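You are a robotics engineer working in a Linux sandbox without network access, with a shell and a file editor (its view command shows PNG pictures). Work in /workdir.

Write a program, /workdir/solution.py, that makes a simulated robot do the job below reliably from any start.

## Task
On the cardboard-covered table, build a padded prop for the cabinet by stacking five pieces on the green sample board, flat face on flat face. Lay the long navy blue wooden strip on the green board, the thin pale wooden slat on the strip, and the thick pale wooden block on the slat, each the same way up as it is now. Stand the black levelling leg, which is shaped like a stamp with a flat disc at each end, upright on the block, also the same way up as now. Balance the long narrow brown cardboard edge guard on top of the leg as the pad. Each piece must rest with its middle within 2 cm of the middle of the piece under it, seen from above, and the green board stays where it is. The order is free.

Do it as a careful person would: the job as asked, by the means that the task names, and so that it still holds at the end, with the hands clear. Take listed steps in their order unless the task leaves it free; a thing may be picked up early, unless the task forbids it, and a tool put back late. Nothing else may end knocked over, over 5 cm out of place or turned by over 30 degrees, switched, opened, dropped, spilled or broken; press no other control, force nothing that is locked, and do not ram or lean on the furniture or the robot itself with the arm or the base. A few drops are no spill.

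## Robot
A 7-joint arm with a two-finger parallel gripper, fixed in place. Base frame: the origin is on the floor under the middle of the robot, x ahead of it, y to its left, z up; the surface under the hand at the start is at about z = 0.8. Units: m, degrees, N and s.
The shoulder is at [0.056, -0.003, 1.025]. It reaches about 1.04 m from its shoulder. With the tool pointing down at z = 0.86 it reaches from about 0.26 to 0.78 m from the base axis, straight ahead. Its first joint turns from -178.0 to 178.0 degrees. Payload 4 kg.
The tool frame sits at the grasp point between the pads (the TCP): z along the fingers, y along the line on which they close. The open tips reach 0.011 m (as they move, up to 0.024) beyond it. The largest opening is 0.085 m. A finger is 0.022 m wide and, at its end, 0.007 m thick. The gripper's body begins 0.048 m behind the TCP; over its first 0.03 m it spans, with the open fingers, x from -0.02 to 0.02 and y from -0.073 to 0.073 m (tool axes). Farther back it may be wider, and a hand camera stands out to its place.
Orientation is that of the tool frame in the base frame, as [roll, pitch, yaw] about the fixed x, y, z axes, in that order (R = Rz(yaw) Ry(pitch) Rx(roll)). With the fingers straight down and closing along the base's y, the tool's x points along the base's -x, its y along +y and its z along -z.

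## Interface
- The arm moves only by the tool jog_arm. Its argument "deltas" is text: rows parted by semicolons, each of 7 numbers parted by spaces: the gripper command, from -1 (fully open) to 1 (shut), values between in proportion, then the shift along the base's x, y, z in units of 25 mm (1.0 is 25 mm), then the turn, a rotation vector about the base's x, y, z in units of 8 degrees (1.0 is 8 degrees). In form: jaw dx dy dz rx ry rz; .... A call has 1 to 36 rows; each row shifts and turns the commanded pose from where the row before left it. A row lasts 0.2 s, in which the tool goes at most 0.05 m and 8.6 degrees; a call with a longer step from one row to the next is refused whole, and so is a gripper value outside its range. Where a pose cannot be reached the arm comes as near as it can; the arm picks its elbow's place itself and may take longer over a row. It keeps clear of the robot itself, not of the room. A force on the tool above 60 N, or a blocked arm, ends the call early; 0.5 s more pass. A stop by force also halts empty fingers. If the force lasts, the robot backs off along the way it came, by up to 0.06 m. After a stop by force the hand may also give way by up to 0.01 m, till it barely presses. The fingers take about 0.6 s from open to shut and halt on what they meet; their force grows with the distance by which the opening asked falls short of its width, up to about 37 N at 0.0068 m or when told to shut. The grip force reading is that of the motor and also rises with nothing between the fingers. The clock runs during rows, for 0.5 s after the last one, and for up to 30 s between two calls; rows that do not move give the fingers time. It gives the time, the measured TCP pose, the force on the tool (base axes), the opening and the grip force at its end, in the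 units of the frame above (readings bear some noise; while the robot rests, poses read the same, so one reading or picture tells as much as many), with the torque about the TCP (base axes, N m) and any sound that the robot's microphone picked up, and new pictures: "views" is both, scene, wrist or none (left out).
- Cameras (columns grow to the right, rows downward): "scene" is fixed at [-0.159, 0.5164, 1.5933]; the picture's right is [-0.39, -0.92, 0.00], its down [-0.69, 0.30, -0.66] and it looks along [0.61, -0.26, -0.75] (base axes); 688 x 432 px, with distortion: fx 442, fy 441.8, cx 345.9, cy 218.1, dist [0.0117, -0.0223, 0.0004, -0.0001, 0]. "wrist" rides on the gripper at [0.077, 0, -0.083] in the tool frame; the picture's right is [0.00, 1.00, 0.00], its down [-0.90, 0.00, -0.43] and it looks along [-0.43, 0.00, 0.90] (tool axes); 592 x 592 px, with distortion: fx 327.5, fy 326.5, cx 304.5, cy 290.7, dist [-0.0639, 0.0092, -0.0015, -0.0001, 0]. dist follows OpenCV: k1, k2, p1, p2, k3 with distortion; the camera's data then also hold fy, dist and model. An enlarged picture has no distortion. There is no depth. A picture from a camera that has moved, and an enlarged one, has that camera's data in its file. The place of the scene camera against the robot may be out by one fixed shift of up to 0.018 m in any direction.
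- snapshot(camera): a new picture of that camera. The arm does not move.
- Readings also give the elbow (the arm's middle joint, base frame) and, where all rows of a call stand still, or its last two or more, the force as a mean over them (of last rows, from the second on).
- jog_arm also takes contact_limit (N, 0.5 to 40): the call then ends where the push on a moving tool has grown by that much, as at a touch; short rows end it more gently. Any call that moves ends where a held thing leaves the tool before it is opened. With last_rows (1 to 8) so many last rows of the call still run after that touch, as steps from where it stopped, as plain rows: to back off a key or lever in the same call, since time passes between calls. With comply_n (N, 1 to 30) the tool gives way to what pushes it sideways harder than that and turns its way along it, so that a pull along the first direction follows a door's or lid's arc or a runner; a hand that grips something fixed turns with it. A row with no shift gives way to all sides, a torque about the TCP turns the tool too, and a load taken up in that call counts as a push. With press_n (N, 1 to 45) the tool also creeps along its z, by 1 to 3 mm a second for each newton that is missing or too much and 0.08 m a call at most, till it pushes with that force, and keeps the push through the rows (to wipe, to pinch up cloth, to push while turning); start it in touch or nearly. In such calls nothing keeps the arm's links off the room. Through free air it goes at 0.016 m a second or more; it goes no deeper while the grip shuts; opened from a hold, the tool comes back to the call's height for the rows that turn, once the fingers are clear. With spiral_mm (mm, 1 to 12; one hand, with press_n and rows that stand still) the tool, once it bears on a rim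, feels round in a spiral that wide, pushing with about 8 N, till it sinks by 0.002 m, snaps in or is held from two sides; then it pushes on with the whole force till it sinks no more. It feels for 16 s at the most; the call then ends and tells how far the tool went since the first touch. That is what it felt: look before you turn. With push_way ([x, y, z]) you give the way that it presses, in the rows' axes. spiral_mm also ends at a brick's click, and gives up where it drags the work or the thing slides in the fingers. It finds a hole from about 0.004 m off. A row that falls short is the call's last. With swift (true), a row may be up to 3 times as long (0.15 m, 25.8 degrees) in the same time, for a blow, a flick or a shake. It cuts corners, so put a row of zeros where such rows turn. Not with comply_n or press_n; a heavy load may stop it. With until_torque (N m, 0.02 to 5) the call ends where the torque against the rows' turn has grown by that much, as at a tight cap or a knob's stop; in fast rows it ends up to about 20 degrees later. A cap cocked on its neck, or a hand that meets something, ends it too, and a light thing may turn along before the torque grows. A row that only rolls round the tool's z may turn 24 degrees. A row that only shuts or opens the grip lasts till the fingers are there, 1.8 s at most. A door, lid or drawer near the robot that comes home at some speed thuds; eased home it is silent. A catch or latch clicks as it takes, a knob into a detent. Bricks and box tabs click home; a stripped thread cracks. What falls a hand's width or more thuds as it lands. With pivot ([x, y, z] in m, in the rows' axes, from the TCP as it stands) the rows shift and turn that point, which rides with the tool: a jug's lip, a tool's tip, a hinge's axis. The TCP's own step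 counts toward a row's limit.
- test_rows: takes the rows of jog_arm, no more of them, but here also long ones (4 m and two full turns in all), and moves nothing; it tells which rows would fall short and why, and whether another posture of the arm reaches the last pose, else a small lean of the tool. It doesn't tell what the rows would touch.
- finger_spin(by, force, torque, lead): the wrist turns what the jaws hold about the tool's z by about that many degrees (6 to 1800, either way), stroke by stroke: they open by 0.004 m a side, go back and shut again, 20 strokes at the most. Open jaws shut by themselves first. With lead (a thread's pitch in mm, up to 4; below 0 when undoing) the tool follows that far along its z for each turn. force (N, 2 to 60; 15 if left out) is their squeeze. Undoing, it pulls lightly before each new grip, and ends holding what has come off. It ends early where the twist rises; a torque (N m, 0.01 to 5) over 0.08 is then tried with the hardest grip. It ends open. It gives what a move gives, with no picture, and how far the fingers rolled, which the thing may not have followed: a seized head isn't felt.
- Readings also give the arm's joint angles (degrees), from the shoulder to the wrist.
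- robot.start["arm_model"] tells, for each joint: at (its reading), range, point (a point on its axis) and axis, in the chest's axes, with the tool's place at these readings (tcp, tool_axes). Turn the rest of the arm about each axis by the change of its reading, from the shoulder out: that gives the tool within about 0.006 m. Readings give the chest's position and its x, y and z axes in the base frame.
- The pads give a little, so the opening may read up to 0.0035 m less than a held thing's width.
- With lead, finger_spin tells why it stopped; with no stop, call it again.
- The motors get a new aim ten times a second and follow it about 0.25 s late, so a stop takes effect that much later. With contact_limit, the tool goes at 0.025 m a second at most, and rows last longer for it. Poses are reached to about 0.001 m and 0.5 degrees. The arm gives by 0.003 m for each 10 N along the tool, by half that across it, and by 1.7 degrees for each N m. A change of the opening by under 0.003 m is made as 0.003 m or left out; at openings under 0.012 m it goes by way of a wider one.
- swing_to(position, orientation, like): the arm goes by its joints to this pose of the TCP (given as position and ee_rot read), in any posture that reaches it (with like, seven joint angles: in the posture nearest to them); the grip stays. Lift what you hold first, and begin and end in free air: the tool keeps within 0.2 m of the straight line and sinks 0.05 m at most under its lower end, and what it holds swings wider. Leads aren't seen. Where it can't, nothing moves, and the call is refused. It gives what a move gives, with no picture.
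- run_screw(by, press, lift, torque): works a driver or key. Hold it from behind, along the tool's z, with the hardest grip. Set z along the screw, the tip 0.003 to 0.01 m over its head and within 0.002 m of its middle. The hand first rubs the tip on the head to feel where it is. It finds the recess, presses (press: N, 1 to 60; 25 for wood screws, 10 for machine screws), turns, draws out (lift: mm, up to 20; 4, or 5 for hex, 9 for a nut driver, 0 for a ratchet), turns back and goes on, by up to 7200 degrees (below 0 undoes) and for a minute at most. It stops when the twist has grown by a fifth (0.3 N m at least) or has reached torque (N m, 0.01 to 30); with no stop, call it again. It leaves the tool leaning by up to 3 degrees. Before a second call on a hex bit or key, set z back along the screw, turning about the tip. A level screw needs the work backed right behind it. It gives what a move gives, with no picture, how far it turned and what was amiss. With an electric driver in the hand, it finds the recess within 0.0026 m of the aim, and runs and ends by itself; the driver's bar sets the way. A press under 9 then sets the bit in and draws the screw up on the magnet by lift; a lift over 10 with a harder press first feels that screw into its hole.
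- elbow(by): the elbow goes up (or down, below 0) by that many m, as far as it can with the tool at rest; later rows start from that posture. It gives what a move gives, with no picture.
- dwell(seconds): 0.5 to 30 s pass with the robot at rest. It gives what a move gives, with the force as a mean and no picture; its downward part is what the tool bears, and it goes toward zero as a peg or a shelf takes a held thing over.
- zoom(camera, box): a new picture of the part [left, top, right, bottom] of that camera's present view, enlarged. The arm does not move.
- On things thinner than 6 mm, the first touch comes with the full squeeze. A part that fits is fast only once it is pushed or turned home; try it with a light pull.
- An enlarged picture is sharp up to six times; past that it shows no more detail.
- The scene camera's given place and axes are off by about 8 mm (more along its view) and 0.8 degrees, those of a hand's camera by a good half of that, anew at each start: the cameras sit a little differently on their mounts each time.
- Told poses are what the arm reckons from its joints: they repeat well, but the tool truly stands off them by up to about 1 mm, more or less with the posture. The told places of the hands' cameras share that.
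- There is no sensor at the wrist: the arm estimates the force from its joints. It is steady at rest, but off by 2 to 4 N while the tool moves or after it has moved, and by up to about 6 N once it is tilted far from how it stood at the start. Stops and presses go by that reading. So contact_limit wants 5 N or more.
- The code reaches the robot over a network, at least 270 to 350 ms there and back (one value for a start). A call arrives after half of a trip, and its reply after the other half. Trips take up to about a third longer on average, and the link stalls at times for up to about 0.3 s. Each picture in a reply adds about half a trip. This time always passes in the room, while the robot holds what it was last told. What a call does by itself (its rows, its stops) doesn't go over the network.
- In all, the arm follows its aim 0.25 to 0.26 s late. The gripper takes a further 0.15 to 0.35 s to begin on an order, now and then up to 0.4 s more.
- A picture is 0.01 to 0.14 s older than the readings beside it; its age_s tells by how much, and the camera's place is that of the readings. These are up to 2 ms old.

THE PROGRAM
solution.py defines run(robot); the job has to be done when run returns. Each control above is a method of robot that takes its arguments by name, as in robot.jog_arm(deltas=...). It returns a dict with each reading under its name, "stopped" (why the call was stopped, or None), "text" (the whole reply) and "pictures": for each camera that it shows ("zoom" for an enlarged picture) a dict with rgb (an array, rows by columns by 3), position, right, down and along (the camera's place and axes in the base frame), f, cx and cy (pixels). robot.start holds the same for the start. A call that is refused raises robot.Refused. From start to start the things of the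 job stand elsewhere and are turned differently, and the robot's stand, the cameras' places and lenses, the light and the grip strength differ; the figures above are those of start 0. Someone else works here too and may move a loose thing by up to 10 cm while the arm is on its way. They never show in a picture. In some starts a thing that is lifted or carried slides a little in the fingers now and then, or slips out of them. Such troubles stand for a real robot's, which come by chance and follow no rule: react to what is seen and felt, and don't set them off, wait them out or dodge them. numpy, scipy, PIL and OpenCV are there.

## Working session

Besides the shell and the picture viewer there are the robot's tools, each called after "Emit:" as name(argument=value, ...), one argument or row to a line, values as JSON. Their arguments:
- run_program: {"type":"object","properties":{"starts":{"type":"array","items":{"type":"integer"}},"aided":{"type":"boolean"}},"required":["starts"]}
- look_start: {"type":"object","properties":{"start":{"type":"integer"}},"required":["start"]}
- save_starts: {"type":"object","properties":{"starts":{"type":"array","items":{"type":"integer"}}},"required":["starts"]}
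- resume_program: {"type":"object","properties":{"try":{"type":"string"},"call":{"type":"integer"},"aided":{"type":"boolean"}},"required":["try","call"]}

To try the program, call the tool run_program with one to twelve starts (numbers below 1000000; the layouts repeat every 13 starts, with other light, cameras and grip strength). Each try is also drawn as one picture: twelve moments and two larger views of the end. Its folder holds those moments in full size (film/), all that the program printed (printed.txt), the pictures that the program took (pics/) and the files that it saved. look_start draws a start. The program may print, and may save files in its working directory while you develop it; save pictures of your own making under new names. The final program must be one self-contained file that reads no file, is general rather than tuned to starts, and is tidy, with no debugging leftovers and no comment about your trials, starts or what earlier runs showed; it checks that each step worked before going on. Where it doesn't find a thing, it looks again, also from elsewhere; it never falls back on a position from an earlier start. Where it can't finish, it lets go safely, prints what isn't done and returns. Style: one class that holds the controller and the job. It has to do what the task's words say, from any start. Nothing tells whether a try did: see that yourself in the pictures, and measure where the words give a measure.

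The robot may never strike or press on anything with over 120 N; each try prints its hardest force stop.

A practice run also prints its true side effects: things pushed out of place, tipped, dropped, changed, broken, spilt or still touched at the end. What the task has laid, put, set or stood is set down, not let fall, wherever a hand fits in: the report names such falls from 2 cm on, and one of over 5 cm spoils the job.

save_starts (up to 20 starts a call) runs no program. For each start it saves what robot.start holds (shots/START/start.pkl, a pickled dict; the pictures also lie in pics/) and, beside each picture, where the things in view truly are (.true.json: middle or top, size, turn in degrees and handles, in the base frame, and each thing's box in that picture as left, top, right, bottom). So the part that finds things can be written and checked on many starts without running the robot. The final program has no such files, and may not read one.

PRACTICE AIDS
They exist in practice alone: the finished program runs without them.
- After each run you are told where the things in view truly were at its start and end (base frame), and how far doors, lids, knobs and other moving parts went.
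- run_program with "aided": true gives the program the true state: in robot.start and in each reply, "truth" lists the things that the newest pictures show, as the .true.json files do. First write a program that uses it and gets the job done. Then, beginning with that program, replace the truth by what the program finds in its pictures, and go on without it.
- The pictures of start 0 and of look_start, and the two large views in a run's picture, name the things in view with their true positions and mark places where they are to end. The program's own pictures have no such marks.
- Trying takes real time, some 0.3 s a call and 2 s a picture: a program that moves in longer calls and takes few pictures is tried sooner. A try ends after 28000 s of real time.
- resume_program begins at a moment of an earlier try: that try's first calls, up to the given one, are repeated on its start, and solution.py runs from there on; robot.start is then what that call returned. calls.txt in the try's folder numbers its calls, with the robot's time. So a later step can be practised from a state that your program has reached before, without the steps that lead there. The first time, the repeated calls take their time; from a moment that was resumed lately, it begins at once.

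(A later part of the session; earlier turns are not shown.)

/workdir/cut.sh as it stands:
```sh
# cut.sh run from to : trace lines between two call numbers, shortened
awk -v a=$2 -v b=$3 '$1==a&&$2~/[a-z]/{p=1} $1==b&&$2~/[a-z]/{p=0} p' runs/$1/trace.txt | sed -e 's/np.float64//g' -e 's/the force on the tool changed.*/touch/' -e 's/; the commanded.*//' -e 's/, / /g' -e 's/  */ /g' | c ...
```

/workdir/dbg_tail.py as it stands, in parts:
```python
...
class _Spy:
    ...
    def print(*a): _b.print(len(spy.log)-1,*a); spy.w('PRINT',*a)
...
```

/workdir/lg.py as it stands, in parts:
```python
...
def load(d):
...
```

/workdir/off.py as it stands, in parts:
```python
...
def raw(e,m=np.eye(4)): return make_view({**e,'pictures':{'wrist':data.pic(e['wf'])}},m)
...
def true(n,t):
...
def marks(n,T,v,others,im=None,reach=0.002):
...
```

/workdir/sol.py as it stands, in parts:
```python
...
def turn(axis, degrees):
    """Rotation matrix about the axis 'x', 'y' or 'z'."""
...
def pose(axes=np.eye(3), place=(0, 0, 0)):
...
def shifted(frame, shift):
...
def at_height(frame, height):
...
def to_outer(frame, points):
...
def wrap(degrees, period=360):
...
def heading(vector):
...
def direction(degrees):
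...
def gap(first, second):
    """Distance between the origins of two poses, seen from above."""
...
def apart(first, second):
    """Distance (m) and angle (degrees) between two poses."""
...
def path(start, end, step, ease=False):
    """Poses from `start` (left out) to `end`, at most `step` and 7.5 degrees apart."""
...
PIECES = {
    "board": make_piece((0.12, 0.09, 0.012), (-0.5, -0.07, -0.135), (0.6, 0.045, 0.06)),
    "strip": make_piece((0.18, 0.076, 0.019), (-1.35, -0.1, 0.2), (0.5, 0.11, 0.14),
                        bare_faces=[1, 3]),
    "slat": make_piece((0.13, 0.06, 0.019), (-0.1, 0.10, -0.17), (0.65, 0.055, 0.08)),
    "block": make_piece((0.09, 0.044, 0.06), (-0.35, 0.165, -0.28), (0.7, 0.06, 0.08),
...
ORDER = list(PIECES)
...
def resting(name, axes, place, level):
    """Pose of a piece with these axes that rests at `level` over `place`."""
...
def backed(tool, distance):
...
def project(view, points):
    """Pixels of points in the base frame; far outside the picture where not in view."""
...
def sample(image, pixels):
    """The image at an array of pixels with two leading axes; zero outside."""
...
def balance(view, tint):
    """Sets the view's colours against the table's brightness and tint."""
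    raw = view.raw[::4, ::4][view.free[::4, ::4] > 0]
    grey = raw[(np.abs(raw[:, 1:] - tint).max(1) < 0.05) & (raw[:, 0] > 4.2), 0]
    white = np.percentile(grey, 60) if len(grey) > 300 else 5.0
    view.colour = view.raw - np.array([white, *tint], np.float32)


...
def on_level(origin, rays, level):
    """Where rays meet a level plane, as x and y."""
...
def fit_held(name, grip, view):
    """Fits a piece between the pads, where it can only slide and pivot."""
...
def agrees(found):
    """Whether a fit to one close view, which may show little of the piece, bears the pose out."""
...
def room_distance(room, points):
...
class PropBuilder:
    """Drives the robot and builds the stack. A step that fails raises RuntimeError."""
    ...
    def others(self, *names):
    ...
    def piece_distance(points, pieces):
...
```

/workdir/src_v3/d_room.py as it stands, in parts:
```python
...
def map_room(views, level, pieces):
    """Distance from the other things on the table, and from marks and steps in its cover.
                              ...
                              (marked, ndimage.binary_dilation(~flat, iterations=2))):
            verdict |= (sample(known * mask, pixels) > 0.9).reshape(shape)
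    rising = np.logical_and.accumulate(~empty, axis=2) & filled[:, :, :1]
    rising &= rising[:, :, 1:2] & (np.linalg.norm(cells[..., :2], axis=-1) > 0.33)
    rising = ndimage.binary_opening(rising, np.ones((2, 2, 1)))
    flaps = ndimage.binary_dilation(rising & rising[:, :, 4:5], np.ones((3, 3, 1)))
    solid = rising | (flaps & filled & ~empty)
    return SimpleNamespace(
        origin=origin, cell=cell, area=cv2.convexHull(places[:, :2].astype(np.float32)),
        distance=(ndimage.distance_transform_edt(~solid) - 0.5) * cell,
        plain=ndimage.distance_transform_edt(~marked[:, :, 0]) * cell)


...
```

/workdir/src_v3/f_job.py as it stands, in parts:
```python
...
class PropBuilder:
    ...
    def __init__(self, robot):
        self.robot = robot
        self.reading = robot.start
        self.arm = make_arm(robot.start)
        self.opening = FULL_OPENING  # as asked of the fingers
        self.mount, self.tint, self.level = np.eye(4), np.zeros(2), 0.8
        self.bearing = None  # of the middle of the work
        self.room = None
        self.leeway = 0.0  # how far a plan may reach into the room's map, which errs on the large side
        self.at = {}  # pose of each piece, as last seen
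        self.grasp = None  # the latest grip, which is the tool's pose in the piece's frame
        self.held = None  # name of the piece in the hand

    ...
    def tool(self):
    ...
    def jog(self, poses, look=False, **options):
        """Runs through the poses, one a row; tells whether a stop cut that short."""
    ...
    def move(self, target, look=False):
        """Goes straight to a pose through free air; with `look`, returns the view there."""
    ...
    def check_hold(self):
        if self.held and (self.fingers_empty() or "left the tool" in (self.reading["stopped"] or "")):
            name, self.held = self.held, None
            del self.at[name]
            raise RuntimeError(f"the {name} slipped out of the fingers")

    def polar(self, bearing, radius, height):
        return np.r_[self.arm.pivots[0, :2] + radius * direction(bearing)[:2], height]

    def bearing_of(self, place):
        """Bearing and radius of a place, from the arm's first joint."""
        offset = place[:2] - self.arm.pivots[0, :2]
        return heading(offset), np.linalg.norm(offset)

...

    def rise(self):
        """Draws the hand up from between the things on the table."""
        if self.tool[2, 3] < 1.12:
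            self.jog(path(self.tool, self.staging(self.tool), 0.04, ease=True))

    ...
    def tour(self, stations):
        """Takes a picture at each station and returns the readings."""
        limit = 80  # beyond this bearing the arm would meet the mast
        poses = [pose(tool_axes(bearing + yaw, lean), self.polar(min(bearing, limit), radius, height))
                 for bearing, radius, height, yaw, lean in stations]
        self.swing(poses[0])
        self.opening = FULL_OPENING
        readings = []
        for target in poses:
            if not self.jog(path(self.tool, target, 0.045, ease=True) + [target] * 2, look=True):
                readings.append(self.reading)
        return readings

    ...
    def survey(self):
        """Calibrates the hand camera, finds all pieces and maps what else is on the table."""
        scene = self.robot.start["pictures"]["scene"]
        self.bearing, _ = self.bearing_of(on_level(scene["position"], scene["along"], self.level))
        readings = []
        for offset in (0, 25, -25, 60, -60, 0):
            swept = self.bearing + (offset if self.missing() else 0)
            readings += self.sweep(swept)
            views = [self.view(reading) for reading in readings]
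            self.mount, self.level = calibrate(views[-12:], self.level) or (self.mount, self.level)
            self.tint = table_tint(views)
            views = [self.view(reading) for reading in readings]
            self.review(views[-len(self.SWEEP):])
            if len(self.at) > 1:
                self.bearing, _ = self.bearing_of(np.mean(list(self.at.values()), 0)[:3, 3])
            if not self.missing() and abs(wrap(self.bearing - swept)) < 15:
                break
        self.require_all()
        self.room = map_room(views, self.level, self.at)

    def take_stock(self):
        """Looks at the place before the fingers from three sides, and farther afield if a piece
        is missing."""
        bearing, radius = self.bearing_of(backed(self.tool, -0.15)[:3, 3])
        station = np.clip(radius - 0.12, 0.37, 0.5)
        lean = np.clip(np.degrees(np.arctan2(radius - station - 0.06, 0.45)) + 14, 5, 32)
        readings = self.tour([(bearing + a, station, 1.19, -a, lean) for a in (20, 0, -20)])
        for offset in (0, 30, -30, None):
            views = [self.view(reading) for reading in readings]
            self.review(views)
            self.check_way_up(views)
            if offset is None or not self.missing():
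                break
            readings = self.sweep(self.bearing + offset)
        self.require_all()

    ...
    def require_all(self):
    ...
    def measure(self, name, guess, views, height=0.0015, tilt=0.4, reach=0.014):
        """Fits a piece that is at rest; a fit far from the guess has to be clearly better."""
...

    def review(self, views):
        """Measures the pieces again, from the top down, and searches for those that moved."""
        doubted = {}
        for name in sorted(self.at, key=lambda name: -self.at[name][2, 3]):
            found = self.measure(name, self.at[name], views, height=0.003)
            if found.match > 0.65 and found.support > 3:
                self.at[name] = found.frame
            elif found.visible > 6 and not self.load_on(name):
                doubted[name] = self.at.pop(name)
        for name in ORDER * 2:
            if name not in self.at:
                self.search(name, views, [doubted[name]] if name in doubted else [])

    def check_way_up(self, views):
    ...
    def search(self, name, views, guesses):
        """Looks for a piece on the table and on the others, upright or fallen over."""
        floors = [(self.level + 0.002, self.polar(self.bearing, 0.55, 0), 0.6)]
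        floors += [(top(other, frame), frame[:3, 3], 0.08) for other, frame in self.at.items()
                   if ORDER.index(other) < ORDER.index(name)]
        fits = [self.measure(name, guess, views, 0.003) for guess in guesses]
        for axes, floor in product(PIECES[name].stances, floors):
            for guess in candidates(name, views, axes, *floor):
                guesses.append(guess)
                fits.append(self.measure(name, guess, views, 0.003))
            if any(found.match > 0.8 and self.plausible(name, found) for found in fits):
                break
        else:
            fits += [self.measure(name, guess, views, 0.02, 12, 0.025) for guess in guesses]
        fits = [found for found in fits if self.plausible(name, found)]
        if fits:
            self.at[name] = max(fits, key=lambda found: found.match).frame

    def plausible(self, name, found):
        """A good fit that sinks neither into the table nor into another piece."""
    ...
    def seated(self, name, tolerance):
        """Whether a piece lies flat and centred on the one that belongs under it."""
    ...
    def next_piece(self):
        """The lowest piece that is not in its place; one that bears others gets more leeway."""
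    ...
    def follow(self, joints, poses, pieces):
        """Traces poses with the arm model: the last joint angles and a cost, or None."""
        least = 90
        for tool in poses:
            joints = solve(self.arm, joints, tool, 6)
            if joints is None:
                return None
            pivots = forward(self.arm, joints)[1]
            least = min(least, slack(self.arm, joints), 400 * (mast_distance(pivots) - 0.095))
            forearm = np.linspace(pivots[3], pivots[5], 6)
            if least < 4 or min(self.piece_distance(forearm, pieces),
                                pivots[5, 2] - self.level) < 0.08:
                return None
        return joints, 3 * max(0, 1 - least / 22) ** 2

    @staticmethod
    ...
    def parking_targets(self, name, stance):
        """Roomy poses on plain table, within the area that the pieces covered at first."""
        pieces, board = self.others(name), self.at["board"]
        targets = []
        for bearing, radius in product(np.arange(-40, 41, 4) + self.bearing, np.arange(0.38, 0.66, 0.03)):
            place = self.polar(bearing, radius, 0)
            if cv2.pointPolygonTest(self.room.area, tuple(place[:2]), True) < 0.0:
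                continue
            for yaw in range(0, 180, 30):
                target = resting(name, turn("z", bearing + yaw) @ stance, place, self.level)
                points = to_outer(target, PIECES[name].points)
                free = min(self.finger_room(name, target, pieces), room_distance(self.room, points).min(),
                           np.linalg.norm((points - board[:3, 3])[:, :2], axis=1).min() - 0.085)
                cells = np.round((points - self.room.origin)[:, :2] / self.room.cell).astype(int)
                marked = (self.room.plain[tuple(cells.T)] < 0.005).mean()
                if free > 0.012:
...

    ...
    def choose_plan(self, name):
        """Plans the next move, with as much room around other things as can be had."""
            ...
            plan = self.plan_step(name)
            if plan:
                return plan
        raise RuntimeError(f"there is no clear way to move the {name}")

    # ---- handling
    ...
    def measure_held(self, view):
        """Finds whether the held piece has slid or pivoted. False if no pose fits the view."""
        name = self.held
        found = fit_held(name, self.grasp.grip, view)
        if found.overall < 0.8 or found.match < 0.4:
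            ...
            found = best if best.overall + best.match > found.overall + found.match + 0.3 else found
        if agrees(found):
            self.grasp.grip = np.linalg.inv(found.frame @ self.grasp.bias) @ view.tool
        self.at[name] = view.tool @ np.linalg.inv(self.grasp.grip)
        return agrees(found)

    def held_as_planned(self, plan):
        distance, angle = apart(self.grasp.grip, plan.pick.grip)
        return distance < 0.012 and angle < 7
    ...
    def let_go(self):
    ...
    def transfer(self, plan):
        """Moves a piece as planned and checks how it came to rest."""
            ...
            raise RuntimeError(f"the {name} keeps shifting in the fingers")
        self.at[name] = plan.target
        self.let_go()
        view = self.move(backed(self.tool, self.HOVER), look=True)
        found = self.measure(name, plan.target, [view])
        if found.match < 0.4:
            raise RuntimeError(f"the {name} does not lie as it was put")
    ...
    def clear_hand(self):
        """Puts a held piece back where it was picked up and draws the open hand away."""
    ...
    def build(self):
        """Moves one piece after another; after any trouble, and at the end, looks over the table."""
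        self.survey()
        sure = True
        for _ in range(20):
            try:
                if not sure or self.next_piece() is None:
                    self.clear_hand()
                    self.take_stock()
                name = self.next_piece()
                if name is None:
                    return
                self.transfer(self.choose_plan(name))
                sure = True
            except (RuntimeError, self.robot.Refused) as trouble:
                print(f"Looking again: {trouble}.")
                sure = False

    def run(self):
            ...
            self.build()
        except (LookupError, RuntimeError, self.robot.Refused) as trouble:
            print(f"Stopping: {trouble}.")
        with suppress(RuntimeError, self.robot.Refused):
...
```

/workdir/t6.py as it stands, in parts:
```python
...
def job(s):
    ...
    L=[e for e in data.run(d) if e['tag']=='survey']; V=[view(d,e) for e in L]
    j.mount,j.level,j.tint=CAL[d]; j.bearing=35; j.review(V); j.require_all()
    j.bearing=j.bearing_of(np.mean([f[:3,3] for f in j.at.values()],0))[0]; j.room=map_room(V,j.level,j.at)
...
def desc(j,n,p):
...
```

```bash
cd /workdir && python3 - <<'E'
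import re
p='src/f_job.py'; s=open(p).read()
def rep(a,b):
    global s
    assert s.count(a)==1,(s.count(a),a)
    s=s.replace(a,b)

rep('''    def rise(self):
        """Draws the hand up from between the things on the table."""
''','''    def leave_mast(self):
        """Brings the arm out from under the head of the mast, without rising."""
        bearing, radius = self.bearing_of(self.tool[:3, 3])
        if bearing > 65:
            place = self.polar(55, max(radius, 0.4), self.tool[2, 3])
            self.jog(path(self.tool, pose(self.tool[:3, :3], place), 0.03, ease=True))

    def rise(self):
        """Draws the hand up from between the things on the table."""
''')
rep('''        limit = 80  # beyond this bearing the arm would meet the mast
''','''        limit = 72  # beyond this bearing the raised arm would meet the mast
''')
rep('''        scene = self.robot.start["pictures"]["scene"]
        self.bearing, _ = self.bearing_of(on_level(scene["position"], scene["along"], self.level))
        readings = []
''','''        self.leave_mast()
        expected, readings = dict(self.at), []
''')
rep('''            self.review(views[-len(self.SWEEP):])
            if len(self.at) > 1:
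''','''            self.review(views[-len(self.SWEEP):], expected)
            if len(self.at) > 1 and self.room is None:
''')
rep('''        self.room = map_room(views, self.level, self.at)
''','''        self.room = map_room(views, self.level, self.at)
        if self.area is None:
            places = np.vstack([to_outer(self.at[name], PIECES[name].points) for name in ORDER])
            self.area = cv2.convexHull(places[:, :2].astype(np.float32))
''')
rep('''        self.bearing = None  # of the middle of the work
        self.room = None
''','''        scene = robot.start["pictures"]["scene"]
        work = on_level(scene["position"], scene["along"], self.level)
        self.bearing = self.bearing_of(work)[0]  # of the middle of the work
        self.area = None  # the part of the table that the pieces covered at first
        self.room = None
''')
rep("cv2.pointPolygonTest(self.room.area,","cv2.pointPolygonTest(self.area,")
rep('''        readings = self.tour([(bearing + a, station, 1.19, -a, lean) for a in (20, 0, -20)])
        for offset in (0, 30, -30, None):
            views = [self.view(reading) for reading in readings]
            self.review(views)
''','''        sides = min(bearing, 50) + np.array([20, -20, 0])
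        readings = self.tour([(side, station, 1.19, bearing - side, lean) for side in sides])
        expected = dict(self.at)
        for offset in (0, 30, -30, None):
            views = [self.view(reading) for reading in readings]
            self.review(views, expected)
''')
rep('''    def review(self, views):
        """Measures the pieces again, from the top down, and searches for those that moved."""
        doubted = {}
''','''    def review(self, views, expected):
        """Measures the pieces again, from the top down, and searches for those that moved.
        One that hides under the next piece of the stack is still where it was `expected`."""
''')
rep('''                doubted[name] = self.at.pop(name)
        for name in ORDER * 2:
            if name not in self.at:
                self.search(name, views, [doubted[name]] if name in doubted else [])
''','''                del self.at[name]
        for name in ORDER * 2:
            if name not in self.at:
                self.search(name, views, [expected[name]] if name in expected else [])
        for name, above in zip(ORDER, ORDER[1:]):
            if name in expected and name not in self.at:
                self.at[name] = expected[name]
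                if not self.seated(above, 0.02):
                    del self.at[name]
''')
rep('''        """Looks for a piece on the table and on the others, upright or fallen over."""
''','''        """Looks for a piece on the table and on the others: upright, fallen over or, if that
        fits clearly better, leaning on something."""
''')
rep('''        fits = [self.measure(name, guess, views, 0.003) for guess in guesses]
        for axes''','''        fits, leaning = [self.measure(name, guess, views, 0.003) for guess in guesses], []
        for axes''')
rep('''            fits += [self.measure(name, guess, views, 0.02, 12, 0.025) for guess in guesses]
        fits = [found for found in fits if self.plausible(name, found)]
        if fits:
            self.at[name] = max(fits, key=lambda found: found.match).frame
''','''            leaning = [self.measure(name, guess, views, 0.02, 12, 0.025) for guess in guesses]
        scored = [(found.match - handicap, found.frame)
                  for handicap, group in ((0, fits), (0.07, leaning))
                  for found in group if self.plausible(name, found)]
        if scored:
            self.at[name] = max(scored, key=lambda entry: entry[0])[1]
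''')
rep('''        """Finds whether the held piece has slid or pivoted. False if no pose fits the view."""
        name = self.held
''','''        """Finds whether the held piece has slid or pivoted. False if the view leaves it open."""
        name, expected = self.held, view.tool @ np.linalg.inv(self.grasp.grip)
''')
rep('''        if agrees(found):
            self.grasp.grip = np.linalg.inv(found.frame @ self.grasp.bias) @ view.tool
''','''        if agrees(found):
            frame = min(found.frame, found.frame @ self.grasp.bias,
                        key=lambda frame: apart(frame, expected)[0])
            self.grasp.grip = np.linalg.inv(frame) @ view.tool
        elif found.overall < 0.45 and name != "leg":
            raise RuntimeError(f"the {name} does not sit rightly in the fingers")
''')
rep('''        self.at[name] = plan.target
        self.let_go()
        view = self.move(backed(self.tool, self.HOVER), look=True)
        found = self.measure(name, plan.target, [view])
''','''        self.at[name] = at_height(plan.target, (self.tool @ np.linalg.inv(self.grasp.grip))[2, 3])
        self.let_go()
        view = self.move(backed(self.tool, self.HOVER), look=True)
        found = self.measure(name, self.at[name], [view])
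''')
rep('''            if plan:
                return plan
        raise RuntimeError(f"there is no clear way to move the {name}")
''','''            if plan:
                break
        return plan
''')
rep('''        self.survey()
        sure = True
        for _ in range(20):
            try:
                if not sure or self.next_piece() is None:
                    self.clear_hand()
                    self.take_stock()
                name = self.next_piece()
                if name is None:
                    return
                self.transfer(self.choose_plan(name))
                sure = True
            except (RuntimeError, self.robot.Refused) as trouble:
                print(f"Looking again: {trouble}.")
                sure = False
''','''        look = self.survey
        for _ in range(24):
            try:
                if look:
                    self.clear_hand()
                    look()
                name = self.next_piece()
                if name is None:
                    return
                plan = self.choose_plan(name)
                if plan:
                    self.transfer(plan)
                    look = None if self.next_piece() else self.take_stock
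                elif look != self.survey:
                    look = self.survey
                else:
                    raise LookupError(f"there is no clear way to move the {name}")
            except (RuntimeError, self.robot.Refused) as trouble:
                print(f"Looking again: {trouble}.")
                look = self.take_stock if self.room else self.survey
''')
rep("        except (LookupError, RuntimeError, self.robot.Refused) as trouble:\n            print(f\"Stopping","        except LookupError as trouble:\n            print(f\"Stopping")
open(p,'w').write(s)
p='src/d_room.py'; s=open(p).read()
rep('''        origin=origin, cell=cell, area=cv2.convexHull(places[:, :2].astype(np.float32)),
        distance=''','''        origin=origin, cell=cell, distance=''')
open(p,'w').write(s)
p='t6.py'; s=open(p).read()
rep("j.review(V); j.require_all()","j.review(V,{}); j.require_all()")
rep("    return j\n","    j.area=cv2.convexHull(np.vstack([to_outer(j.at[n],PIECES[n].points) for n in ORDER])[:,:2].astype(np.float32))\n    return j\n")
open(p,'w').write(s)
E
sh build.sh; grep -h "held.* False" runs/01[0-3]*/trace.txt | awk '{print $2,$3,$4,$5}' | sort | uniq -c | head -40; time python3 t6.py 0 10
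```

```text
      1 False block m0.00/0.00 s0/19
      1 False block m0.00/0.03 s0/23
      1 False block m0.06/0.21 s2/20
      1 False guard m0.00/0.76 s0/3
      1 False guard m0.36/0.90 s1/3
      1 False guard m0.37/0.91 s1/3
      1 False guard m0.50/0.93 s2/3
      1 False guard m0.62/0.96 s2/3
      1 False leg m0.00/0.00 s0/10
layout 0
   strip(r0.56 yaw109 lean-15 > r0.38 yaw101 lean-15 z0.81 up0.07 c1.0/2.4) 0.3 s
   slat(r0.48 yaw-118 lean-0 > r0.38 yaw-78 lean0 z0.83 up0.03 c0.0/0.4) 0.2 s
   block(r0.49 yaw-58 lean-0 > r0.38 yaw-78 lean0 z0.85 up0.03 c0.0/0.2) 0.3 s
   leg(r0.76 yaw-3 lean66 > r0.38 yaw100 lean66 z0.91 up0.03 c0.8/1.6) 0.9 s
   guard(r0.55 yaw52 lean24 > r0.37 yaw73 lean24 z1.01 up0.03 c0.7/0.8) 0.2 s
layout 10
   strip(r0.66 yaw-79 lean0 > r0.42 yaw-8 lean0 z0.81 up0.05 c0.0/1.1) 0.4 s
   slat(r0.55 yaw-120 lean-0 > r0.42 yaw-8 lean0 z0.83 up0.03 c0.0/0.9) 0.3 s
   block(r0.47 yaw-66 lean0 > r0.42 yaw-8 lean-0 z0.85 up0.03 c0.0/0.5) 0.3 s
   leg(r0.77 yaw-19 lean66 > r0.42 yaw91 lean66 z0.91 up0.03 c0.3/1.3) 1.2 s
   guard(r0.61 yaw50 lean24 > r0.42 yaw68 lean24 z1.01 up0.03 c0.7/0.8) 0.2 s
real	0m13.056s
user	0m13.921s
sys	0m0.367s
```

```bash
cd /workdir && grep -l "held.* False leg" runs/01[0-3]*/trace.txt; grep -h -B2 -A6 "held.* False leg" runs/01[0-3]*/trace.txt | sed -e 's/np.float64//g' -e 's/J \[[^]]*\]//' | cut -c1-170; grep "held.* strip m0.[45]" runs/01[0-3]*/trace.txt | cut -c1-150 | head
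```

```text
runs/011_start21/trace.txt
      held1 True leg m0.95/1.00 s10/10 at [0.5858 0.6043 0.8535] tilt 0.3 moved [ 1.7  1.1 -1.4] err [-0.2  0.3 -1.5] 0
58 carry/move 168.8 [0.5808, 0.5992, 1.0113] [-179.7, -66.1, 45.4]  F [0.7, -1.3, 1.1] 0.037 22.4  PIC
      held6 False leg m0.00/0.00 s0/10 at [0.586  0.6039 0.9919] tilt 0.3 moved [0. 0. 0.] err [-0.   0.9 -1.1] 0
59 carry/move 173.9 [0.3208, 0.2979, 1.0096] [179.7, -65.7, -16.7]  F [-0.6, 0.9, -0.9] 0.0353 19.2  PIC
      held1 True leg m0.90/0.97 s10/11 at [0.3267 0.295  0.9899] tilt 0.1 moved [-0.5 -0.4 -0.2] err [ 0.7 -1.  -1.1] 0
60 lower/move 175.4 [0.3209, 0.298, 1.0065] [179.7, -65.7, -16.7]  F [-0.7, 0.5, -0.6] 0.0353 19.9  
61 lower 180.7 [0.322, 0.2976, 0.9791] [-179.7, -65.9, -17.7]  F [-0.7, 1.3, 0.8] 0.0353 19.6 stopped in row 22: the force on the tool changed by as much as was asked; th
62 let_go/set_opening 182.6 [0.322, 0.2976, 0.9791] [-179.7, -65.9, -17.7]  F [-0.6, 1.3, 0.2] 0.0851 0.2  
63 move 184.4 [0.2347, 0.3253, 1.0201] [-179.6, -65.8, -17.8]  F [0.1, 0.9, -0.2] 0.0851 0.2  PIC
runs/011_start16/trace.txt:      held15 True strip m0.53/0.59 s20/21 at [0.4368 0.2535 0.8698] tilt 0.1 moved [-0.3 -0.5 -0.3] err [-0.2 -0.5 -0.2] 0
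runs/011_start17/trace.txt:      held1 True strip m0.42/0.45 s18/20 at [0.6149 0.2721 0.8086] tilt 0.1 moved [ 0.5 -0.1 -0. ] err [-0.1  0.1 -0.4] 0
runs/011_start17/trace.txt:      held15 True strip m0.48/0.49 s18/20 at [0.6149 0.2725 0.8957] tilt 0.1 moved [-0.2  0.3  0.3] err [-0.1  0.5 -1.3] 0
runs/011_start17/trace.txt:      held15 True strip m0.43/0.48 s19/20 at [0.3398 0.212  0.8957] tilt 0.1 moved [ 0.2 -0.3  0. ] err [-0.2 -0.  -0.3] 0
runs/012_start26/trace.txt:      held15 True strip m0.58/0.55 s19/20 at [0.5609 0.2425 0.8948] tilt 0.2 moved [ 0.2 -0.3  0.2] err [-0.1  0.5 -0.2] 0
```

```bash
cd /workdir && cat > t15.py <<'E'
from lg import *
ims=[]
for d,name,ks in (('runs/011_start17','strip',None),('runs/011_start21','leg',(57,58))):
    L,cal=load(d)
    ks=ks or [e['n'] for e in L if 'wf' in e and e['grasp_force']>10][:2]
    v0=view(L[ks[0]],cal); T0=true(name,L[ks[0]]['T'][name]); g=np.linalg.inv(T0)@v0.tool
    for k in ks:
        v=view(L[k],cal); f=fit_held(name,g,v); print(d,k,f.match,f.overall)
        ims.append(marks(name,f.frame,v,{}))
        c=sample(v.colour,project(v,to_outer(f.frame,np.array([[0.05,0,0.0095] if name=='strip' else [0,0,0.051]])))[None]); print(c)
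cv2.imwrite('v/a.png',np.vstack([np.hstack(ims[:2]),np.hstack(ims[2:])]))
E
python3 t15.py
```

```text
runs/011_start17 14 0.4396308619183959 0.46534653465346537
[[[-1.0929 -0.0785  0.1338]]]
runs/011_start17 15 0.47795905104621866 0.49
[[[-1.2004 -0.0659  0.1541]]]
runs/011_start21 57 0.8932100095205493 0.9705882352941176
[[[-0.914   0.0073 -0.0049]]]
runs/011_start21 58 0.0 0.0
[[[-0.0714  0.0116 -0.0107]]]
```

View /workdir/v/a.png

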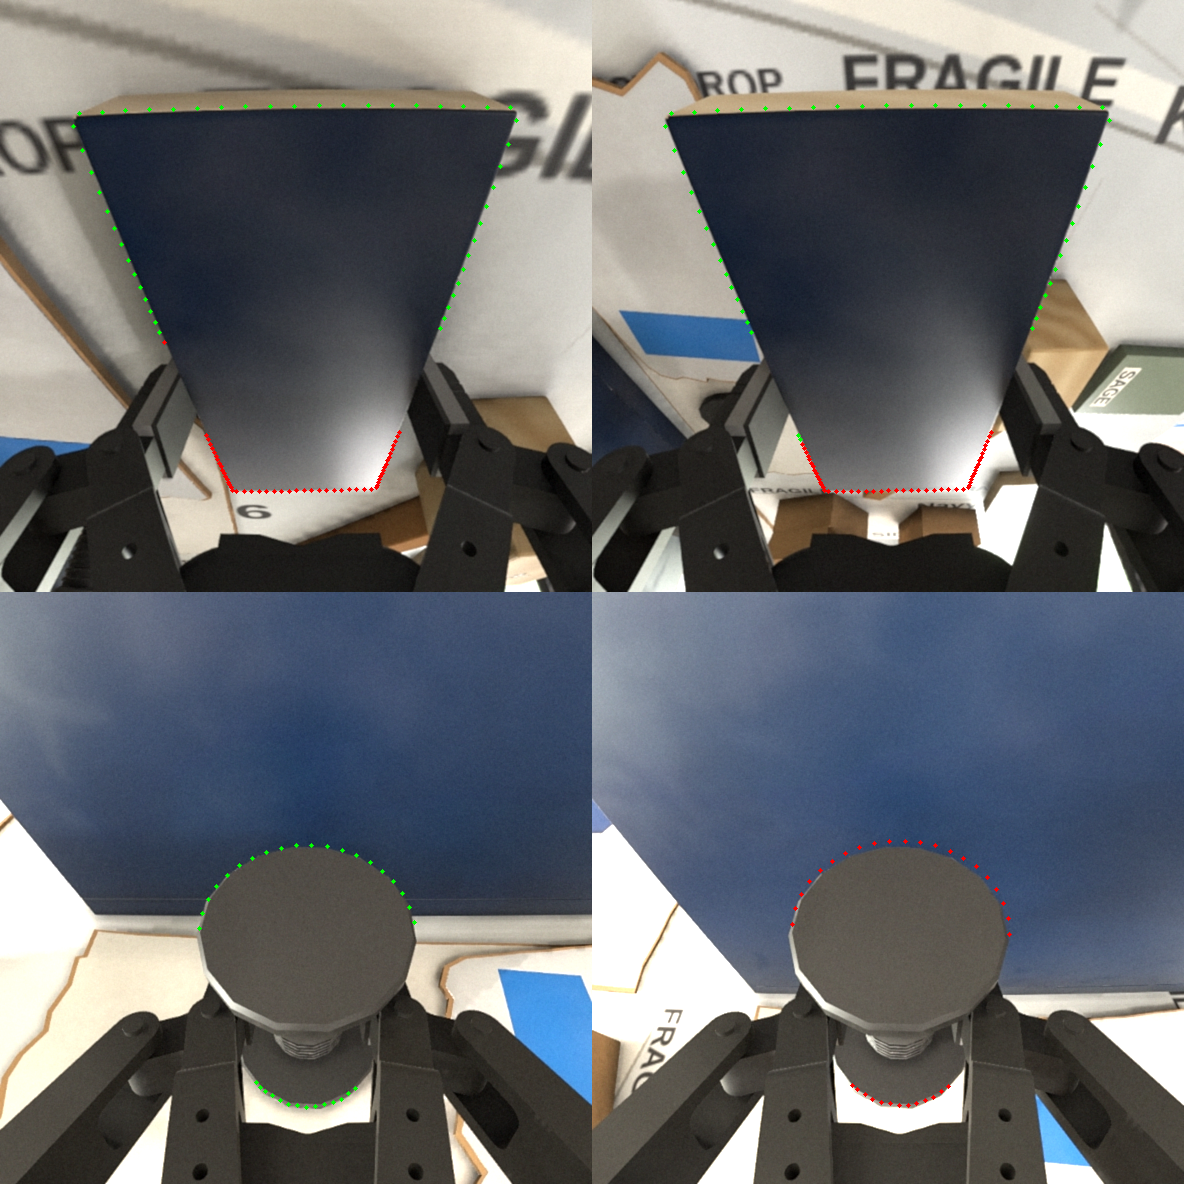

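```bash
cd /workdir && cat > t16.py <<'E'
"""Close views of all logged runs: match at the true pose, and at poses that are 3-5 cm off."""
from lg import *
import sys,os
from multiprocessing import Pool
class R:
    class Refused(Exception): pass
W={'strip':.076,'slat':.06,'block':.044,'leg':.036,'guard':.028}
def one(d):
    cv2.setNumThreads(1); rng=np.random.default_rng(1)
    L,cal=load(d); r=R(); r.start=pickle.load(open('shots/0/start.pkl','rb')); j=PropBuilder(r); out=[]
    grips_=[k for k,e in enumerate(L) if e['tag']=='pick/set_opening' and 'wf' in e and e['grasp_force']>10]
    for k in grips_:
        name=min(W,key=lambda n:abs(W[n]-L[k]['grip_width']))
        if not flat_(name,L[k]['T'][name]): continue
        ks=[i for i in range(k-5,k) if 'wf' in L[i] and L[i]['tag']=='pick/move']
        n=k+1
        while n<len(L) and L[n]['grasp_force']>10: n+=1
        if n+1<len(L) and L[n]['tag'].startswith('let_go') and 'wf' in L[n+1]: ks.append(n+1)
        for i in ks:
            e=L[i]
            if not flat_(name,e['T'][name]): continue
            v=view(e,cal); j.at={m:true(m,x) for m,x in e['T'].items() if flat_(m,x)}
            T=j.at[name]; f=j.measure(name,shifted(T,np.r_[rng.normal(0,.0015,2),0]),[v])
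            g=j.measure(name,shifted(T,direction(rng.uniform(0,360))*rng.uniform(.03,.06)),[v])
            out.append((d,i,name,'pick' if i<k else 'put',f.match,f.overall,f.visible,gap(f.frame,T)*1000,agrees(f),agrees(g) and gap(g.frame,T)>0.01))
        v0=view(L[k],cal); g=np.linalg.inv(true(name,L[k]['T'][name]))@v0.tool
        for i in range(k,n):
            e=L[i]
            if 'wf' not in e: continue
            v=view(e,cal); f=fit_held(name,g,v)
            out.append((d,i,name,'held',f.match,f.overall,f.visible,np.linalg.norm(f.frame[:3,3]-e['T'][name]['centre'])*1000,agrees(f),False))
    return out
def flat_(n,t): return t is not None and abs(t['tilt']-(90 if n=='slat' else 0))<2
if __name__=='__main__':
    ds=sorted(glob.glob('runs/01[012]_*'))+sys.argv[2:]
    ds=[d for d in ds if os.path.exists(d+'/log.json')]
    with Pool(2) as p: O=sum(p.map(one,ds),[])
    pickle.dump(O,open(sys.argv[1],'wb'))
    for n in W:
        for kind in('pick','held','put'):
            A=np.array([o[4:] for o in O if o[2]==n and o[3]==kind],float); m=A[A[:,2]>=2,0] if (A[:,2]>=2).any() else [0]
            print(n,kind,len(A),'match',np.percentile(m,[0,5,50]).round(2),'overall',np.percentile(A[:,1],[0,5,50]).round(2),'err',np.percentile(A[:,3],[50,95,100]).round(1),'disagree',int((1-A[:,4]).sum()),'false',int(A[:,5].sum()))
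    for o in O:
        if not o[8] or o[9] or o[7]>5: print(o[:4],np.round(o[4:],2))
E
time python3 t16.py v/base.pkl
```

```text
strip pick 48 match [0.75 0.91 0.97] overall [0.69 0.92 0.99] err [0.7 1.9 2.2] disagree 0 false 0
strip held 89 match [0.43 0.58 0.77] overall [0.47 0.57 0.83] err [1.  1.7 2.5] disagree 0 false 0
strip put 24 match [0.95 0.95 0.98] overall [0.97 0.97 1.  ] err [0.8 1.6 1.9] disagree 0 false 0
slat pick 48 match [0.65 0.7  0.98] overall [0.89 0.91 1.  ] err [0.9 1.7 1.8] disagree 0 false 0
slat held 72 match [0.73 0.84 0.97] overall [0.79 0.87 0.99] err [0.8 1.7 2.2] disagree 0 false 0
slat put 24 match [0.85 0.96 0.98] overall [0.96 0.99 1.  ] err [0.7 1.2 1.8] disagree 0 false 0
block pick 64 match [0.81 0.92 0.98] overall [0.9  0.95 1.  ] err [0.7 1.5 1.9] disagree 0 false 0
block held 96 match [0.57 0.81 0.92] overall [0.72 0.88 0.97] err [1.2 1.8 3.2] disagree 0 false 0
block put 32 match [0.64 0.7  0.87] overall [0.73 0.86 0.94] err [0.7 1.6 2. ] disagree 0 false 3
leg pick 46 match [0.83 0.87 0.94] overall [0.91 0.93 0.98] err [0.9 1.9 2.6] disagree 0 false 0
leg held 72 match [0.   0.71 0.91] overall [0.   0.84 0.97] err [1.3 2.7 3.3] disagree 1 false 0
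leg put 23 match [0.9  0.93 0.98] overall [0.95 0.97 1.  ] err [0.9 1.8 2.5] disagree 0 false 0
guard pick 43 match [0.87 0.87 0.89] overall [0.97 0.98 1.  ] err [1.  2.1 4.4] disagree 0 false 0
guard held 62 match [0.   0.26 0.85] overall [0.73 0.85 0.99] err [1.  8.3 8.7] disagree 3 false 0
guard put 15 match [0.9  0.93 0.95] overall [0.99 0.99 1.  ] err [0.5 1.1 1.2] disagree 0 false 0
('runs/011_start20', 90, 'guard', 'held') [0.87 1.   3.27 8.32 1.   0.  ]
('runs/011_start20', 91, 'guard', 'held') [0.5  0.91 3.27 7.91 1.   0.  ]
('runs/011_start20', 92, 'guard', 'held') [0.   0.73 3.16 5.68 0.   0.  ]
('runs/011_start20', 93, 'guard', 'held') [0.87 0.99 3.3  8.19 1.   0.  ]
('runs/011_start20', 114, 'guard', 'held') [0.87 1.   3.3  8.72 1.   0.  ]
('runs/011_start20', 115, 'guard', 'held') [0.5  0.93 3.3  7.78 1.   0.  ]
('runs/011_start20', 116, 'guard', 'held') [0.87 0.99 3.29 8.2  1.   0.  ]
('runs/011_start20', 137, 'guard', 'held') [0.87 1.   3.29 8.61 1.   0.  ]
('runs/011_start20', 138, 'guard', 'held') [0.5  0.9  3.29 7.79 1.   0.  ]
('runs/011_start20', 139, 'guard', 'held') [0.87 0.99 3.34 7.43 1.   0.  ]
('runs/011_start20', 160, 'guard', 'held') [0.87 0.99 3.32 8.3  1.   0.  ]
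('runs/011_start20', 161, 'guard', 'held') [0.5  0.82 3.32 6.41 1.   0.  ]
('runs/011_start20', 162, 'guard', 'held') [0.87 0.97 3.36 7.25 1.   0.  ]
('runs/011_start21', 58, 'leg', 'held') [ 0.    0.   10.96  0.75  0.    0.  ]
('runs/011_start21', 73, 'guard', 'held') [0.12 0.75 2.89 3.71 0.   0.  ]
('runs/011_start23', 56, 'block', 'put') [ 0.96  0.99 28.75  0.82  1.    1.  ]
('runs/011_start24', 64, 'block', 'put') [ 0.86  0.93 28.43  0.34  1.    1.  ]
('runs/012_start26', 57, 'block', 'put') [ 0.86  0.94 28.63  1.45  1.    1.  ]
('runs/012_start34', 88, 'guard', 'held') [0.36 0.88 2.84 1.27 0.   0.  ]
real	0m29.865s
user	0m56.684s
sys	0m0.725s
```

```bash
cd /workdir && python3 - <<'E'
p='src/b_view.py'; s=open(p).read()
def rep(a,b):
    global s
    assert s.count(a)==1,(s.count(a),a)
    s=s.replace(a,b)
rep('''    grey = raw[(np.abs(raw[:, 1:] - tint).max(1) < 0.05) & (raw[:, 0] > 4.2), 0]
    white = np.percentile(grey, 60) if len(grey) > 300 else 5.0
''','''    light, burnt_out = raw[:, 0], raw[:, 0] > 5.5
    grey = light[burnt_out | (np.abs(raw[:, 1:] - tint).max(1) < 0.05) & (light > 4.2)]
    white = 5.0
    if len(grey) > 300:
        white = np.percentile(grey[grey > np.percentile(grey, 90) - 0.7], 60)
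''')
open(p,'w').write(s)
E
cp sol.py sol_old.py; sh build.sh; python3 t16.py v/new.pkl | grep -v start20; cat > t17.py <<'E'
from lg import *
import sol_old,os
D=[]
for d in sorted(glob.glob('runs/01[12]_*')):
    L,cal=load(d)
    for e in L:
        if 'wf' not in e: continue
        v=view(e,cal); a=(v.raw-v.colour)[0,0,0]; sol_old.balance(v,cal[2]); b=(v.raw-v.colour)[0,0,0]
        D.append((a-b,a,d,e['n'],e['tag'],e['wf']))
D.sort(); print(np.percentile([x[0] for x in D],[0,1,10,50,90,99,100]).round(3))
for x in D[-12:]: print(x[:5])
S=[x[0] for x in D if 'tour' in x[4]]; print(np.percentile(S,[0,1,10,50,90,99,100]).round(3))
E
python3 t17.py
```

```text
strip pick 48 match [0.75 0.91 0.97] overall [0.69 0.92 0.99] err [0.7 1.9 2.2] disagree 0 false 0
strip held 89 match [0.43 0.58 0.77] overall [0.47 0.57 0.83] err [1.  1.7 2.5] disagree 0 false 0
strip put 24 match [0.95 0.95 0.98] overall [0.97 0.97 1.  ] err [0.8 1.6 1.9] disagree 0 false 0
slat pick 48 match [0.65 0.7  0.98] overall [0.89 0.91 1.  ] err [0.8 1.7 1.8] disagree 0 false 0
slat held 72 match [0.73 0.84 0.98] overall [0.79 0.87 1.  ] err [0.8 1.7 2.2] disagree 0 false 0
slat put 24 match [0.85 0.96 0.98] overall [0.96 0.99 1.  ] err [0.7 1.2 1.8] disagree 0 false 0
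block pick 64 match [0.81 0.92 0.98] overall [0.9  0.95 1.  ] err [0.7 1.5 1.9] disagree 0 false 0
block held 96 match [0.57 0.81 0.92] overall [0.72 0.88 0.97] err [1.2 1.8 3.2] disagree 0 false 0
block put 32 match [0.67 0.71 0.88] overall [0.75 0.87 0.94] err [0.7 1.6 2. ] disagree 0 false 3
leg pick 46 match [0.83 0.87 0.95] overall [0.91 0.93 0.98] err [0.9 1.9 2.6] disagree 0 false 0
leg held 72 match [0.52 0.78 0.91] overall [0.7  0.9  0.97] err [1.2 2.7 3.3] disagree 0 false 0
leg put 23 match [0.86 0.9  0.97] overall [0.94 0.95 0.99] err [0.9 1.8 2.5] disagree 0 false 0
guard pick 43 match [0.87 0.87 0.89] overall [0.97 0.98 1.  ] err [1.  2.1 4.4] disagree 0 false 0
guard held 62 match [0.   0.26 0.85] overall [0.75 0.87 0.99] err [1.  8.3 8.7] disagree 3 false 0
guard put 15 match [0.9  0.93 0.95] overall [0.99 0.99 1.  ] err [0.5 1.1 1.2] disagree 0 false 0
('runs/011_start21', 73, 'guard', 'held') [0.12 0.75 2.89 3.71 0.   0.  ]
('runs/011_start23', 56, 'block', 'put') [ 0.96  0.99 28.75  0.82  1.    1.  ]
('runs/011_start24', 64, 'block', 'put') [ 0.86  0.93 28.43  0.34  1.    1.  ]
('runs/012_start26', 57, 'block', 'put') [ 0.86  0.94 28.63  1.45  1.    1.  ]
('runs/012_start34', 88, 'guard', 'held') [0.36 0.88 2.84 1.27 0.   0.  ]
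[0.    0.    0.002 0.01  0.045 0.25  1.224]
(np.float32(0.25104523), np.float32(5.277022), 'runs/012_start27', 70, 'move')
(np.float32(0.25472498), np.float32(5.393778), 'runs/012_start31', 66, 'carry/move')
(np.float32(0.26580238), np.float32(5.494498), 'runs/012_start20', 66, 'carry/move')
(np.float32(0.28343773), np.float32(5.4057426), 'runs/011_start14', 73, 'move')
(np.float32(0.28812933), np.float32(5.5748014), 'runs/012_start30', 76, 'move')
(np.float32(0.2904334), np.float32(5.2843704), 'runs/012_start31', 70, 'move')
(np.float32(0.292274), np.float32(5.452744), 'runs/012_start35', 63, 'move')
(np.float32(0.2934456), np.float32(5.318212), 'runs/012_start25', 63, 'move')
(np.float32(0.3140049), np.float32(5.4753127), 'runs/011_start14', 68, 'carry/move')
(np.float32(0.33272552), np.float32(5.5089035), 'runs/012_start20', 70, 'move')
(np.float32(0.68068886), np.float32(5.5721703), 'runs/012_start30', 71, 'carry/move')
(np.float32(1.2238178), np.float32(5.5849223), 'runs/011_start21', 58, 'carry/move')
[0.    0.003 0.006 0.016 0.048 0.112 0.124]
```

```bash
cd /workdir && cat > mc.py <<'E'
"""Planner alone on made-up mishaps: python3 mc.py out.pkl [in.pkl: only its failures]"""
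from t6 import *
from multiprocessing import Pool
import copy
def finish(j,log):
    for k in range(14):
        n=j.next_piece()
        if n is None: return True
        p=j.choose_plan(n)
        if p is None: log.append('NOPLAN '+n); return False
        log.append(desc(j,p.name,p)); j.at[p.name]=p.target
    log.append('LOOP'); return False
def cases(s):
    j=job(s); rng=np.random.default_rng(s); out=[]
    while (n:=j.next_piece()):
        p=j.choose_plan(n); m=p.name
        for kind in ['drop']*(8 if m=='leg' else 4)+['move']*2:
            for _ in range(200):
                if kind=='drop':
                    u=rng.uniform(0,1)**1.5; f=j.at[m]; dy=wrap(heading(p.target[:3,0])-heading(f[:3,0]))
                    place=f[:3,3]*(1-u)+p.target[:3,3]*u+np.r_[rng.normal(0,.05 if m=='leg' else .015,2),0]
                    st=PIECES[m].stances[rng.integers(len(PIECES[m].stances))] if m!='leg' else PIECES[m].stances[1]
                    yaw=heading(f[:3,0])+u*dy+rng.normal(0,10) if m!='leg' else rng.uniform(0,360)
                else:
                    f=j.at[m]; place=f[:3,3]+direction(rng.uniform(0,360))*rng.uniform(.05,.1); st=np.eye(3); yaw=heading(f[:3,0])+rng.normal(0,8)
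                F=resting(m,turn('z',yaw)@st,place,j.level); pts=to_outer(F,PIECES[m].points); o=j.others(m)
                rev=min(j.piece_distance(to_outer(x,PIECES[k].points),{m:F}) for k,x in o.items())
                if min(j.piece_distance(pts,o),rev)>0.001 and room_distance(j.room,pts).min()>-0.003:
                    out.append((s,kind,m,{**j.at,m:F})); break
        j.at[m]=p.target
    return out
JOBS={}
def solve_(c):
    s,kind,m,at=c
    if s not in JOBS: JOBS[s]=job(s)
    j=JOBS[s]; j.at=dict(at); log=[]; t=time.time()
    ok=finish(j,log); return c,ok,log,time.time()-t
if __name__=='__main__':
    cv2.setNumThreads(1)
    with Pool(2) as P:
        if len(sys.argv)>2: C=[r[0] for r in pickle.load(open(sys.argv[2],'rb')) if not r[1] or len(sys.argv)>3]
        else: C=sum(P.map(cases,range(13)),[])
        Rz=P.map(solve_,C,chunksize=4)
    pickle.dump(Rz,open(sys.argv[1],'wb'))
    for kind in('drop','move'):
        for m in ORDER[1:]:
            A=[r for r in Rz if r[0][1:3]==(kind,m)]
            if A: print(kind,m,len(A),'fail',sum(not r[1] for r in A),'max time %.0f'%max(r[3] for r in A),'max moves',max(len(r[2]) for r in A))
E
time timeout 570 python3 mc.py v/mc0.pkl
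```

```text
real	9m30.011s
user	0m0.550s
sys	0m0.036s
```

```bash
cd /workdir && pkill -f mc.py; sed -i 's/    ok=finish(j,log); return c,ok,log,time.time()-t/    ok=finish(j,log); print(s,kind,m,ok,round(time.time()-t),log[-1] if not ok else len(log),file=sys.stderr,flush=True); return c,ok,log,time.time()-t/' mc.py && export OMP_NUM_THREADS=1 OPENBLAS_NUM_THREADS=1 && (nohup python3 mc.py v/mc0.pkl > v/mc0.txt 2> v/mc0.err &) ; sleep 240; wc -l v/mc0.err; grep False v/mc0.err; top -bn1 | head -12
```

```text
166 v/mc0.err
1 move strip False 2 NOPLAN strip
1 drop leg False 3 NOPLAN leg
2 drop leg False 3 NOPLAN leg
3 move strip False 2 NOPLAN strip
3 drop leg False 5 NOPLAN leg
4 drop strip False 16 LOOP
top - 12:10:20 up  4:45,  0 users,  load average: 2.00, 1.90, 1.31
Tasks: 82 total, 3 running, 79 sleep, 0 d-sleep, 0 stopped, 0 zombie
%Cpu(s):100.0 us,  0.0 sy,  0.0 ni,  0.0 id,  0.0 wa,  0.0 hi,  0.0 si,  0.0 st 
MiB Mem :   3984.7 total,   3134.1 free,    696.5 used,    384.6 buff/cache     
MiB Swap:      0.0 total,      0.0 free,      0.0 used.   3288.2 avail Mem 

  PID USER      PR  NI    VIRT    RES    SHR S  %CPU  %MEM     TIME+ COMMAND
 5703 agent     20   0  569072 227664  27392 R  97.2   5.6   3:56.43 python3.13
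 5704 agent     20   0  563220 222012  27156 R  97.2   5.4   3:58.49 python3.13
    1 root      10 -10   65452  13444   9900 S   0.0   0.3   1:01.35 process_a+
    2 root      20   0       0      0      0 S   0.0   0.0   0:00.00 kthreadd
    3 root      20   0       0      0      0 S   0.0   0.0   0:00.00 pool_work+
```

```bash
cd /workdir && while pgrep -f mc.py >/dev/null; do sleep 5; done; cat v/mc0.txt; grep False v/mc0.err
```

```text
drop strip 52 fail 1 max time 16 max moves 15
drop slat 52 fail 0 max time 3 max moves 7
drop block 72 fail 1 max time 9 max moves 6
drop leg 104 fail 14 max time 10 max moves 3
drop guard 52 fail 3 max time 7 max moves 15
move strip 26 fail 3 max time 27 max moves 15
move slat 26 fail 0 max time 6 max moves 4
move block 36 fail 0 max time 4 max moves 6
move leg 26 fail 0 max time 2 max moves 2
move guard 26 fail 2 max time 1 max moves 1
1 move strip False 2 NOPLAN strip
1 drop leg False 3 NOPLAN leg
2 drop leg False 3 NOPLAN leg
3 move strip False 2 NOPLAN strip
3 drop leg False 5 NOPLAN leg
4 drop strip False 16 LOOP
4 move strip False 27 LOOP
5 drop leg False 2 NOPLAN leg
5 drop leg False 2 NOPLAN leg
6 drop block False 2 NOPLAN strip
6 drop leg False 3 NOPLAN leg
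7 drop leg False 3 NOPLAN leg
7 move guard False 1 NOPLAN guard
7 move guard False 1 NOPLAN guard
8 drop leg False 3 NOPLAN leg
8 drop leg False 3 NOPLAN leg
9 drop leg False 9 NOPLAN leg
10 drop leg False 2 NOPLAN leg
10 drop guard False 7 LOOP
11 drop leg False 2 NOPLAN leg
12 drop leg False 2 NOPLAN leg
12 drop guard False 1 NOPLAN guard
12 drop guard False 1 NOPLAN guard
12 drop leg False 10 NOPLAN leg
```

```bash
cd /workdir && cat > mcv.py <<'E'
from t6 import *
Rz=[r for r in pickle.load(open(sys.argv[1],'rb')) if not r[1]]; J={}; ims=[]
COL=dict(board=(80,160,80),strip=(140,60,20),slat=(150,200,230),block=(90,150,210),leg=(30,30,30),guard=(40,90,150))
for k,((s,kind,m,at),ok,log,t) in enumerate(Rz):
    j=J[s]=J.get(s) or job(s); c=at[m][:2,3]; n=300; sc=600
    px=lambda p:np.stack([n/2-(p[...,1]-c[1])*sc,n/2-(p[...,0]-c[0])*sc],-1)
    u,v=np.meshgrid(np.arange(n),np.arange(n)); X=c[0]-(v-n/2)/sc; Y=c[1]-(u-n/2)/sc
    im=np.full((n,n,3),240,np.uint8)
    for z,col in((0.82,(200,200,255)),(0.87,(140,140,255)),(0.95,(60,60,230))):
        im[(room_distance(j.room,np.c_[X.ravel(),Y.ravel(),np.full(n*n,z)])<0.002).reshape(n,n)]=col
    for r in(.3,.4,.5,.6,.7,.8,.9): cv2.circle(im,tuple(px(j.arm.pivots[0]).astype(int).tolist()),int(r*sc),(200,200,200) if r!=.7 else (0,160,160),1)
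    for name in sorted(at,key=lambda x:at[x][2,3]):
        for p in PIECES[name].parts: cv2.fillConvexPoly(im,cv2.convexHull(px(to_outer(at[name],p.corners)).astype(np.int32)),COL[name])
    cv2.putText(im,f'{k}: L{s} {kind} {m} {log[-1]}',(3,14),0,.45,(0,0,0),1); cv2.rectangle(im,(0,0),(n-1,n-1),0); ims.append(im)
    if log[-1]=='LOOP' or len(log)>1: print(k,log[:4])
while len(ims)%6: ims.append(ims[0]*0)
cv2.imwrite('v/a.png',np.vstack([np.hstack(ims[i:i+6]) for i in range(0,len(ims),6)]))
E
OMP_NUM_THREADS=1 python3 mcv.py v/mc0.pkl
```

```text
5 ['block(r0.50 yaw-60 lean0 > r0.47 yaw-150 lean0 z0.80 up0.03 c0.7/2.5)', 'block(r0.47 yaw-150 lean0 > r0.47 yaw-150 lean0 z0.80 up0.03 c0.0/1.3)', 'block(r0.47 yaw-150 lean0 > r0.47 yaw-150 lean0 z0.80 up0.03 c0.0/1.3)', 'block(r0.47 yaw-150 lean0 > r0.47 yaw-150 lean0 z0.80 up0.03 c0.0/1.3)']
6 ['block(r0.50 yaw-60 lean0 > r0.47 yaw-90 lean0 z0.80 up0.03 c1.3/3.2)', 'block(r0.47 yaw-90 lean0 > r0.47 yaw-90 lean0 z0.80 up0.03 c0.1/1.9)', 'block(r0.47 yaw-90 lean0 > r0.47 yaw-90 lean0 z0.80 up0.03 c0.1/1.9)', 'block(r0.47 yaw-90 lean0 > r0.47 yaw-90 lean0 z0.80 up0.03 c0.1/1.9)']
18 ['leg(r0.42 yaw56 lean58 > r0.62 yaw64 lean58 z0.80 up0.03 c1.8/2.1)', 'leg(r0.62 yaw-63 lean66 > r0.42 yaw-71 lean66 z0.91 up0.03 c1.4/1.7)', 'leg(r0.42 yaw56 lean58 > r0.62 yaw64 lean58 z0.80 up0.03 c1.8/2.1)', 'leg(r0.62 yaw-63 lean66 > r0.42 yaw-71 lean66 z0.91 up0.03 c1.4/1.7)']
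```

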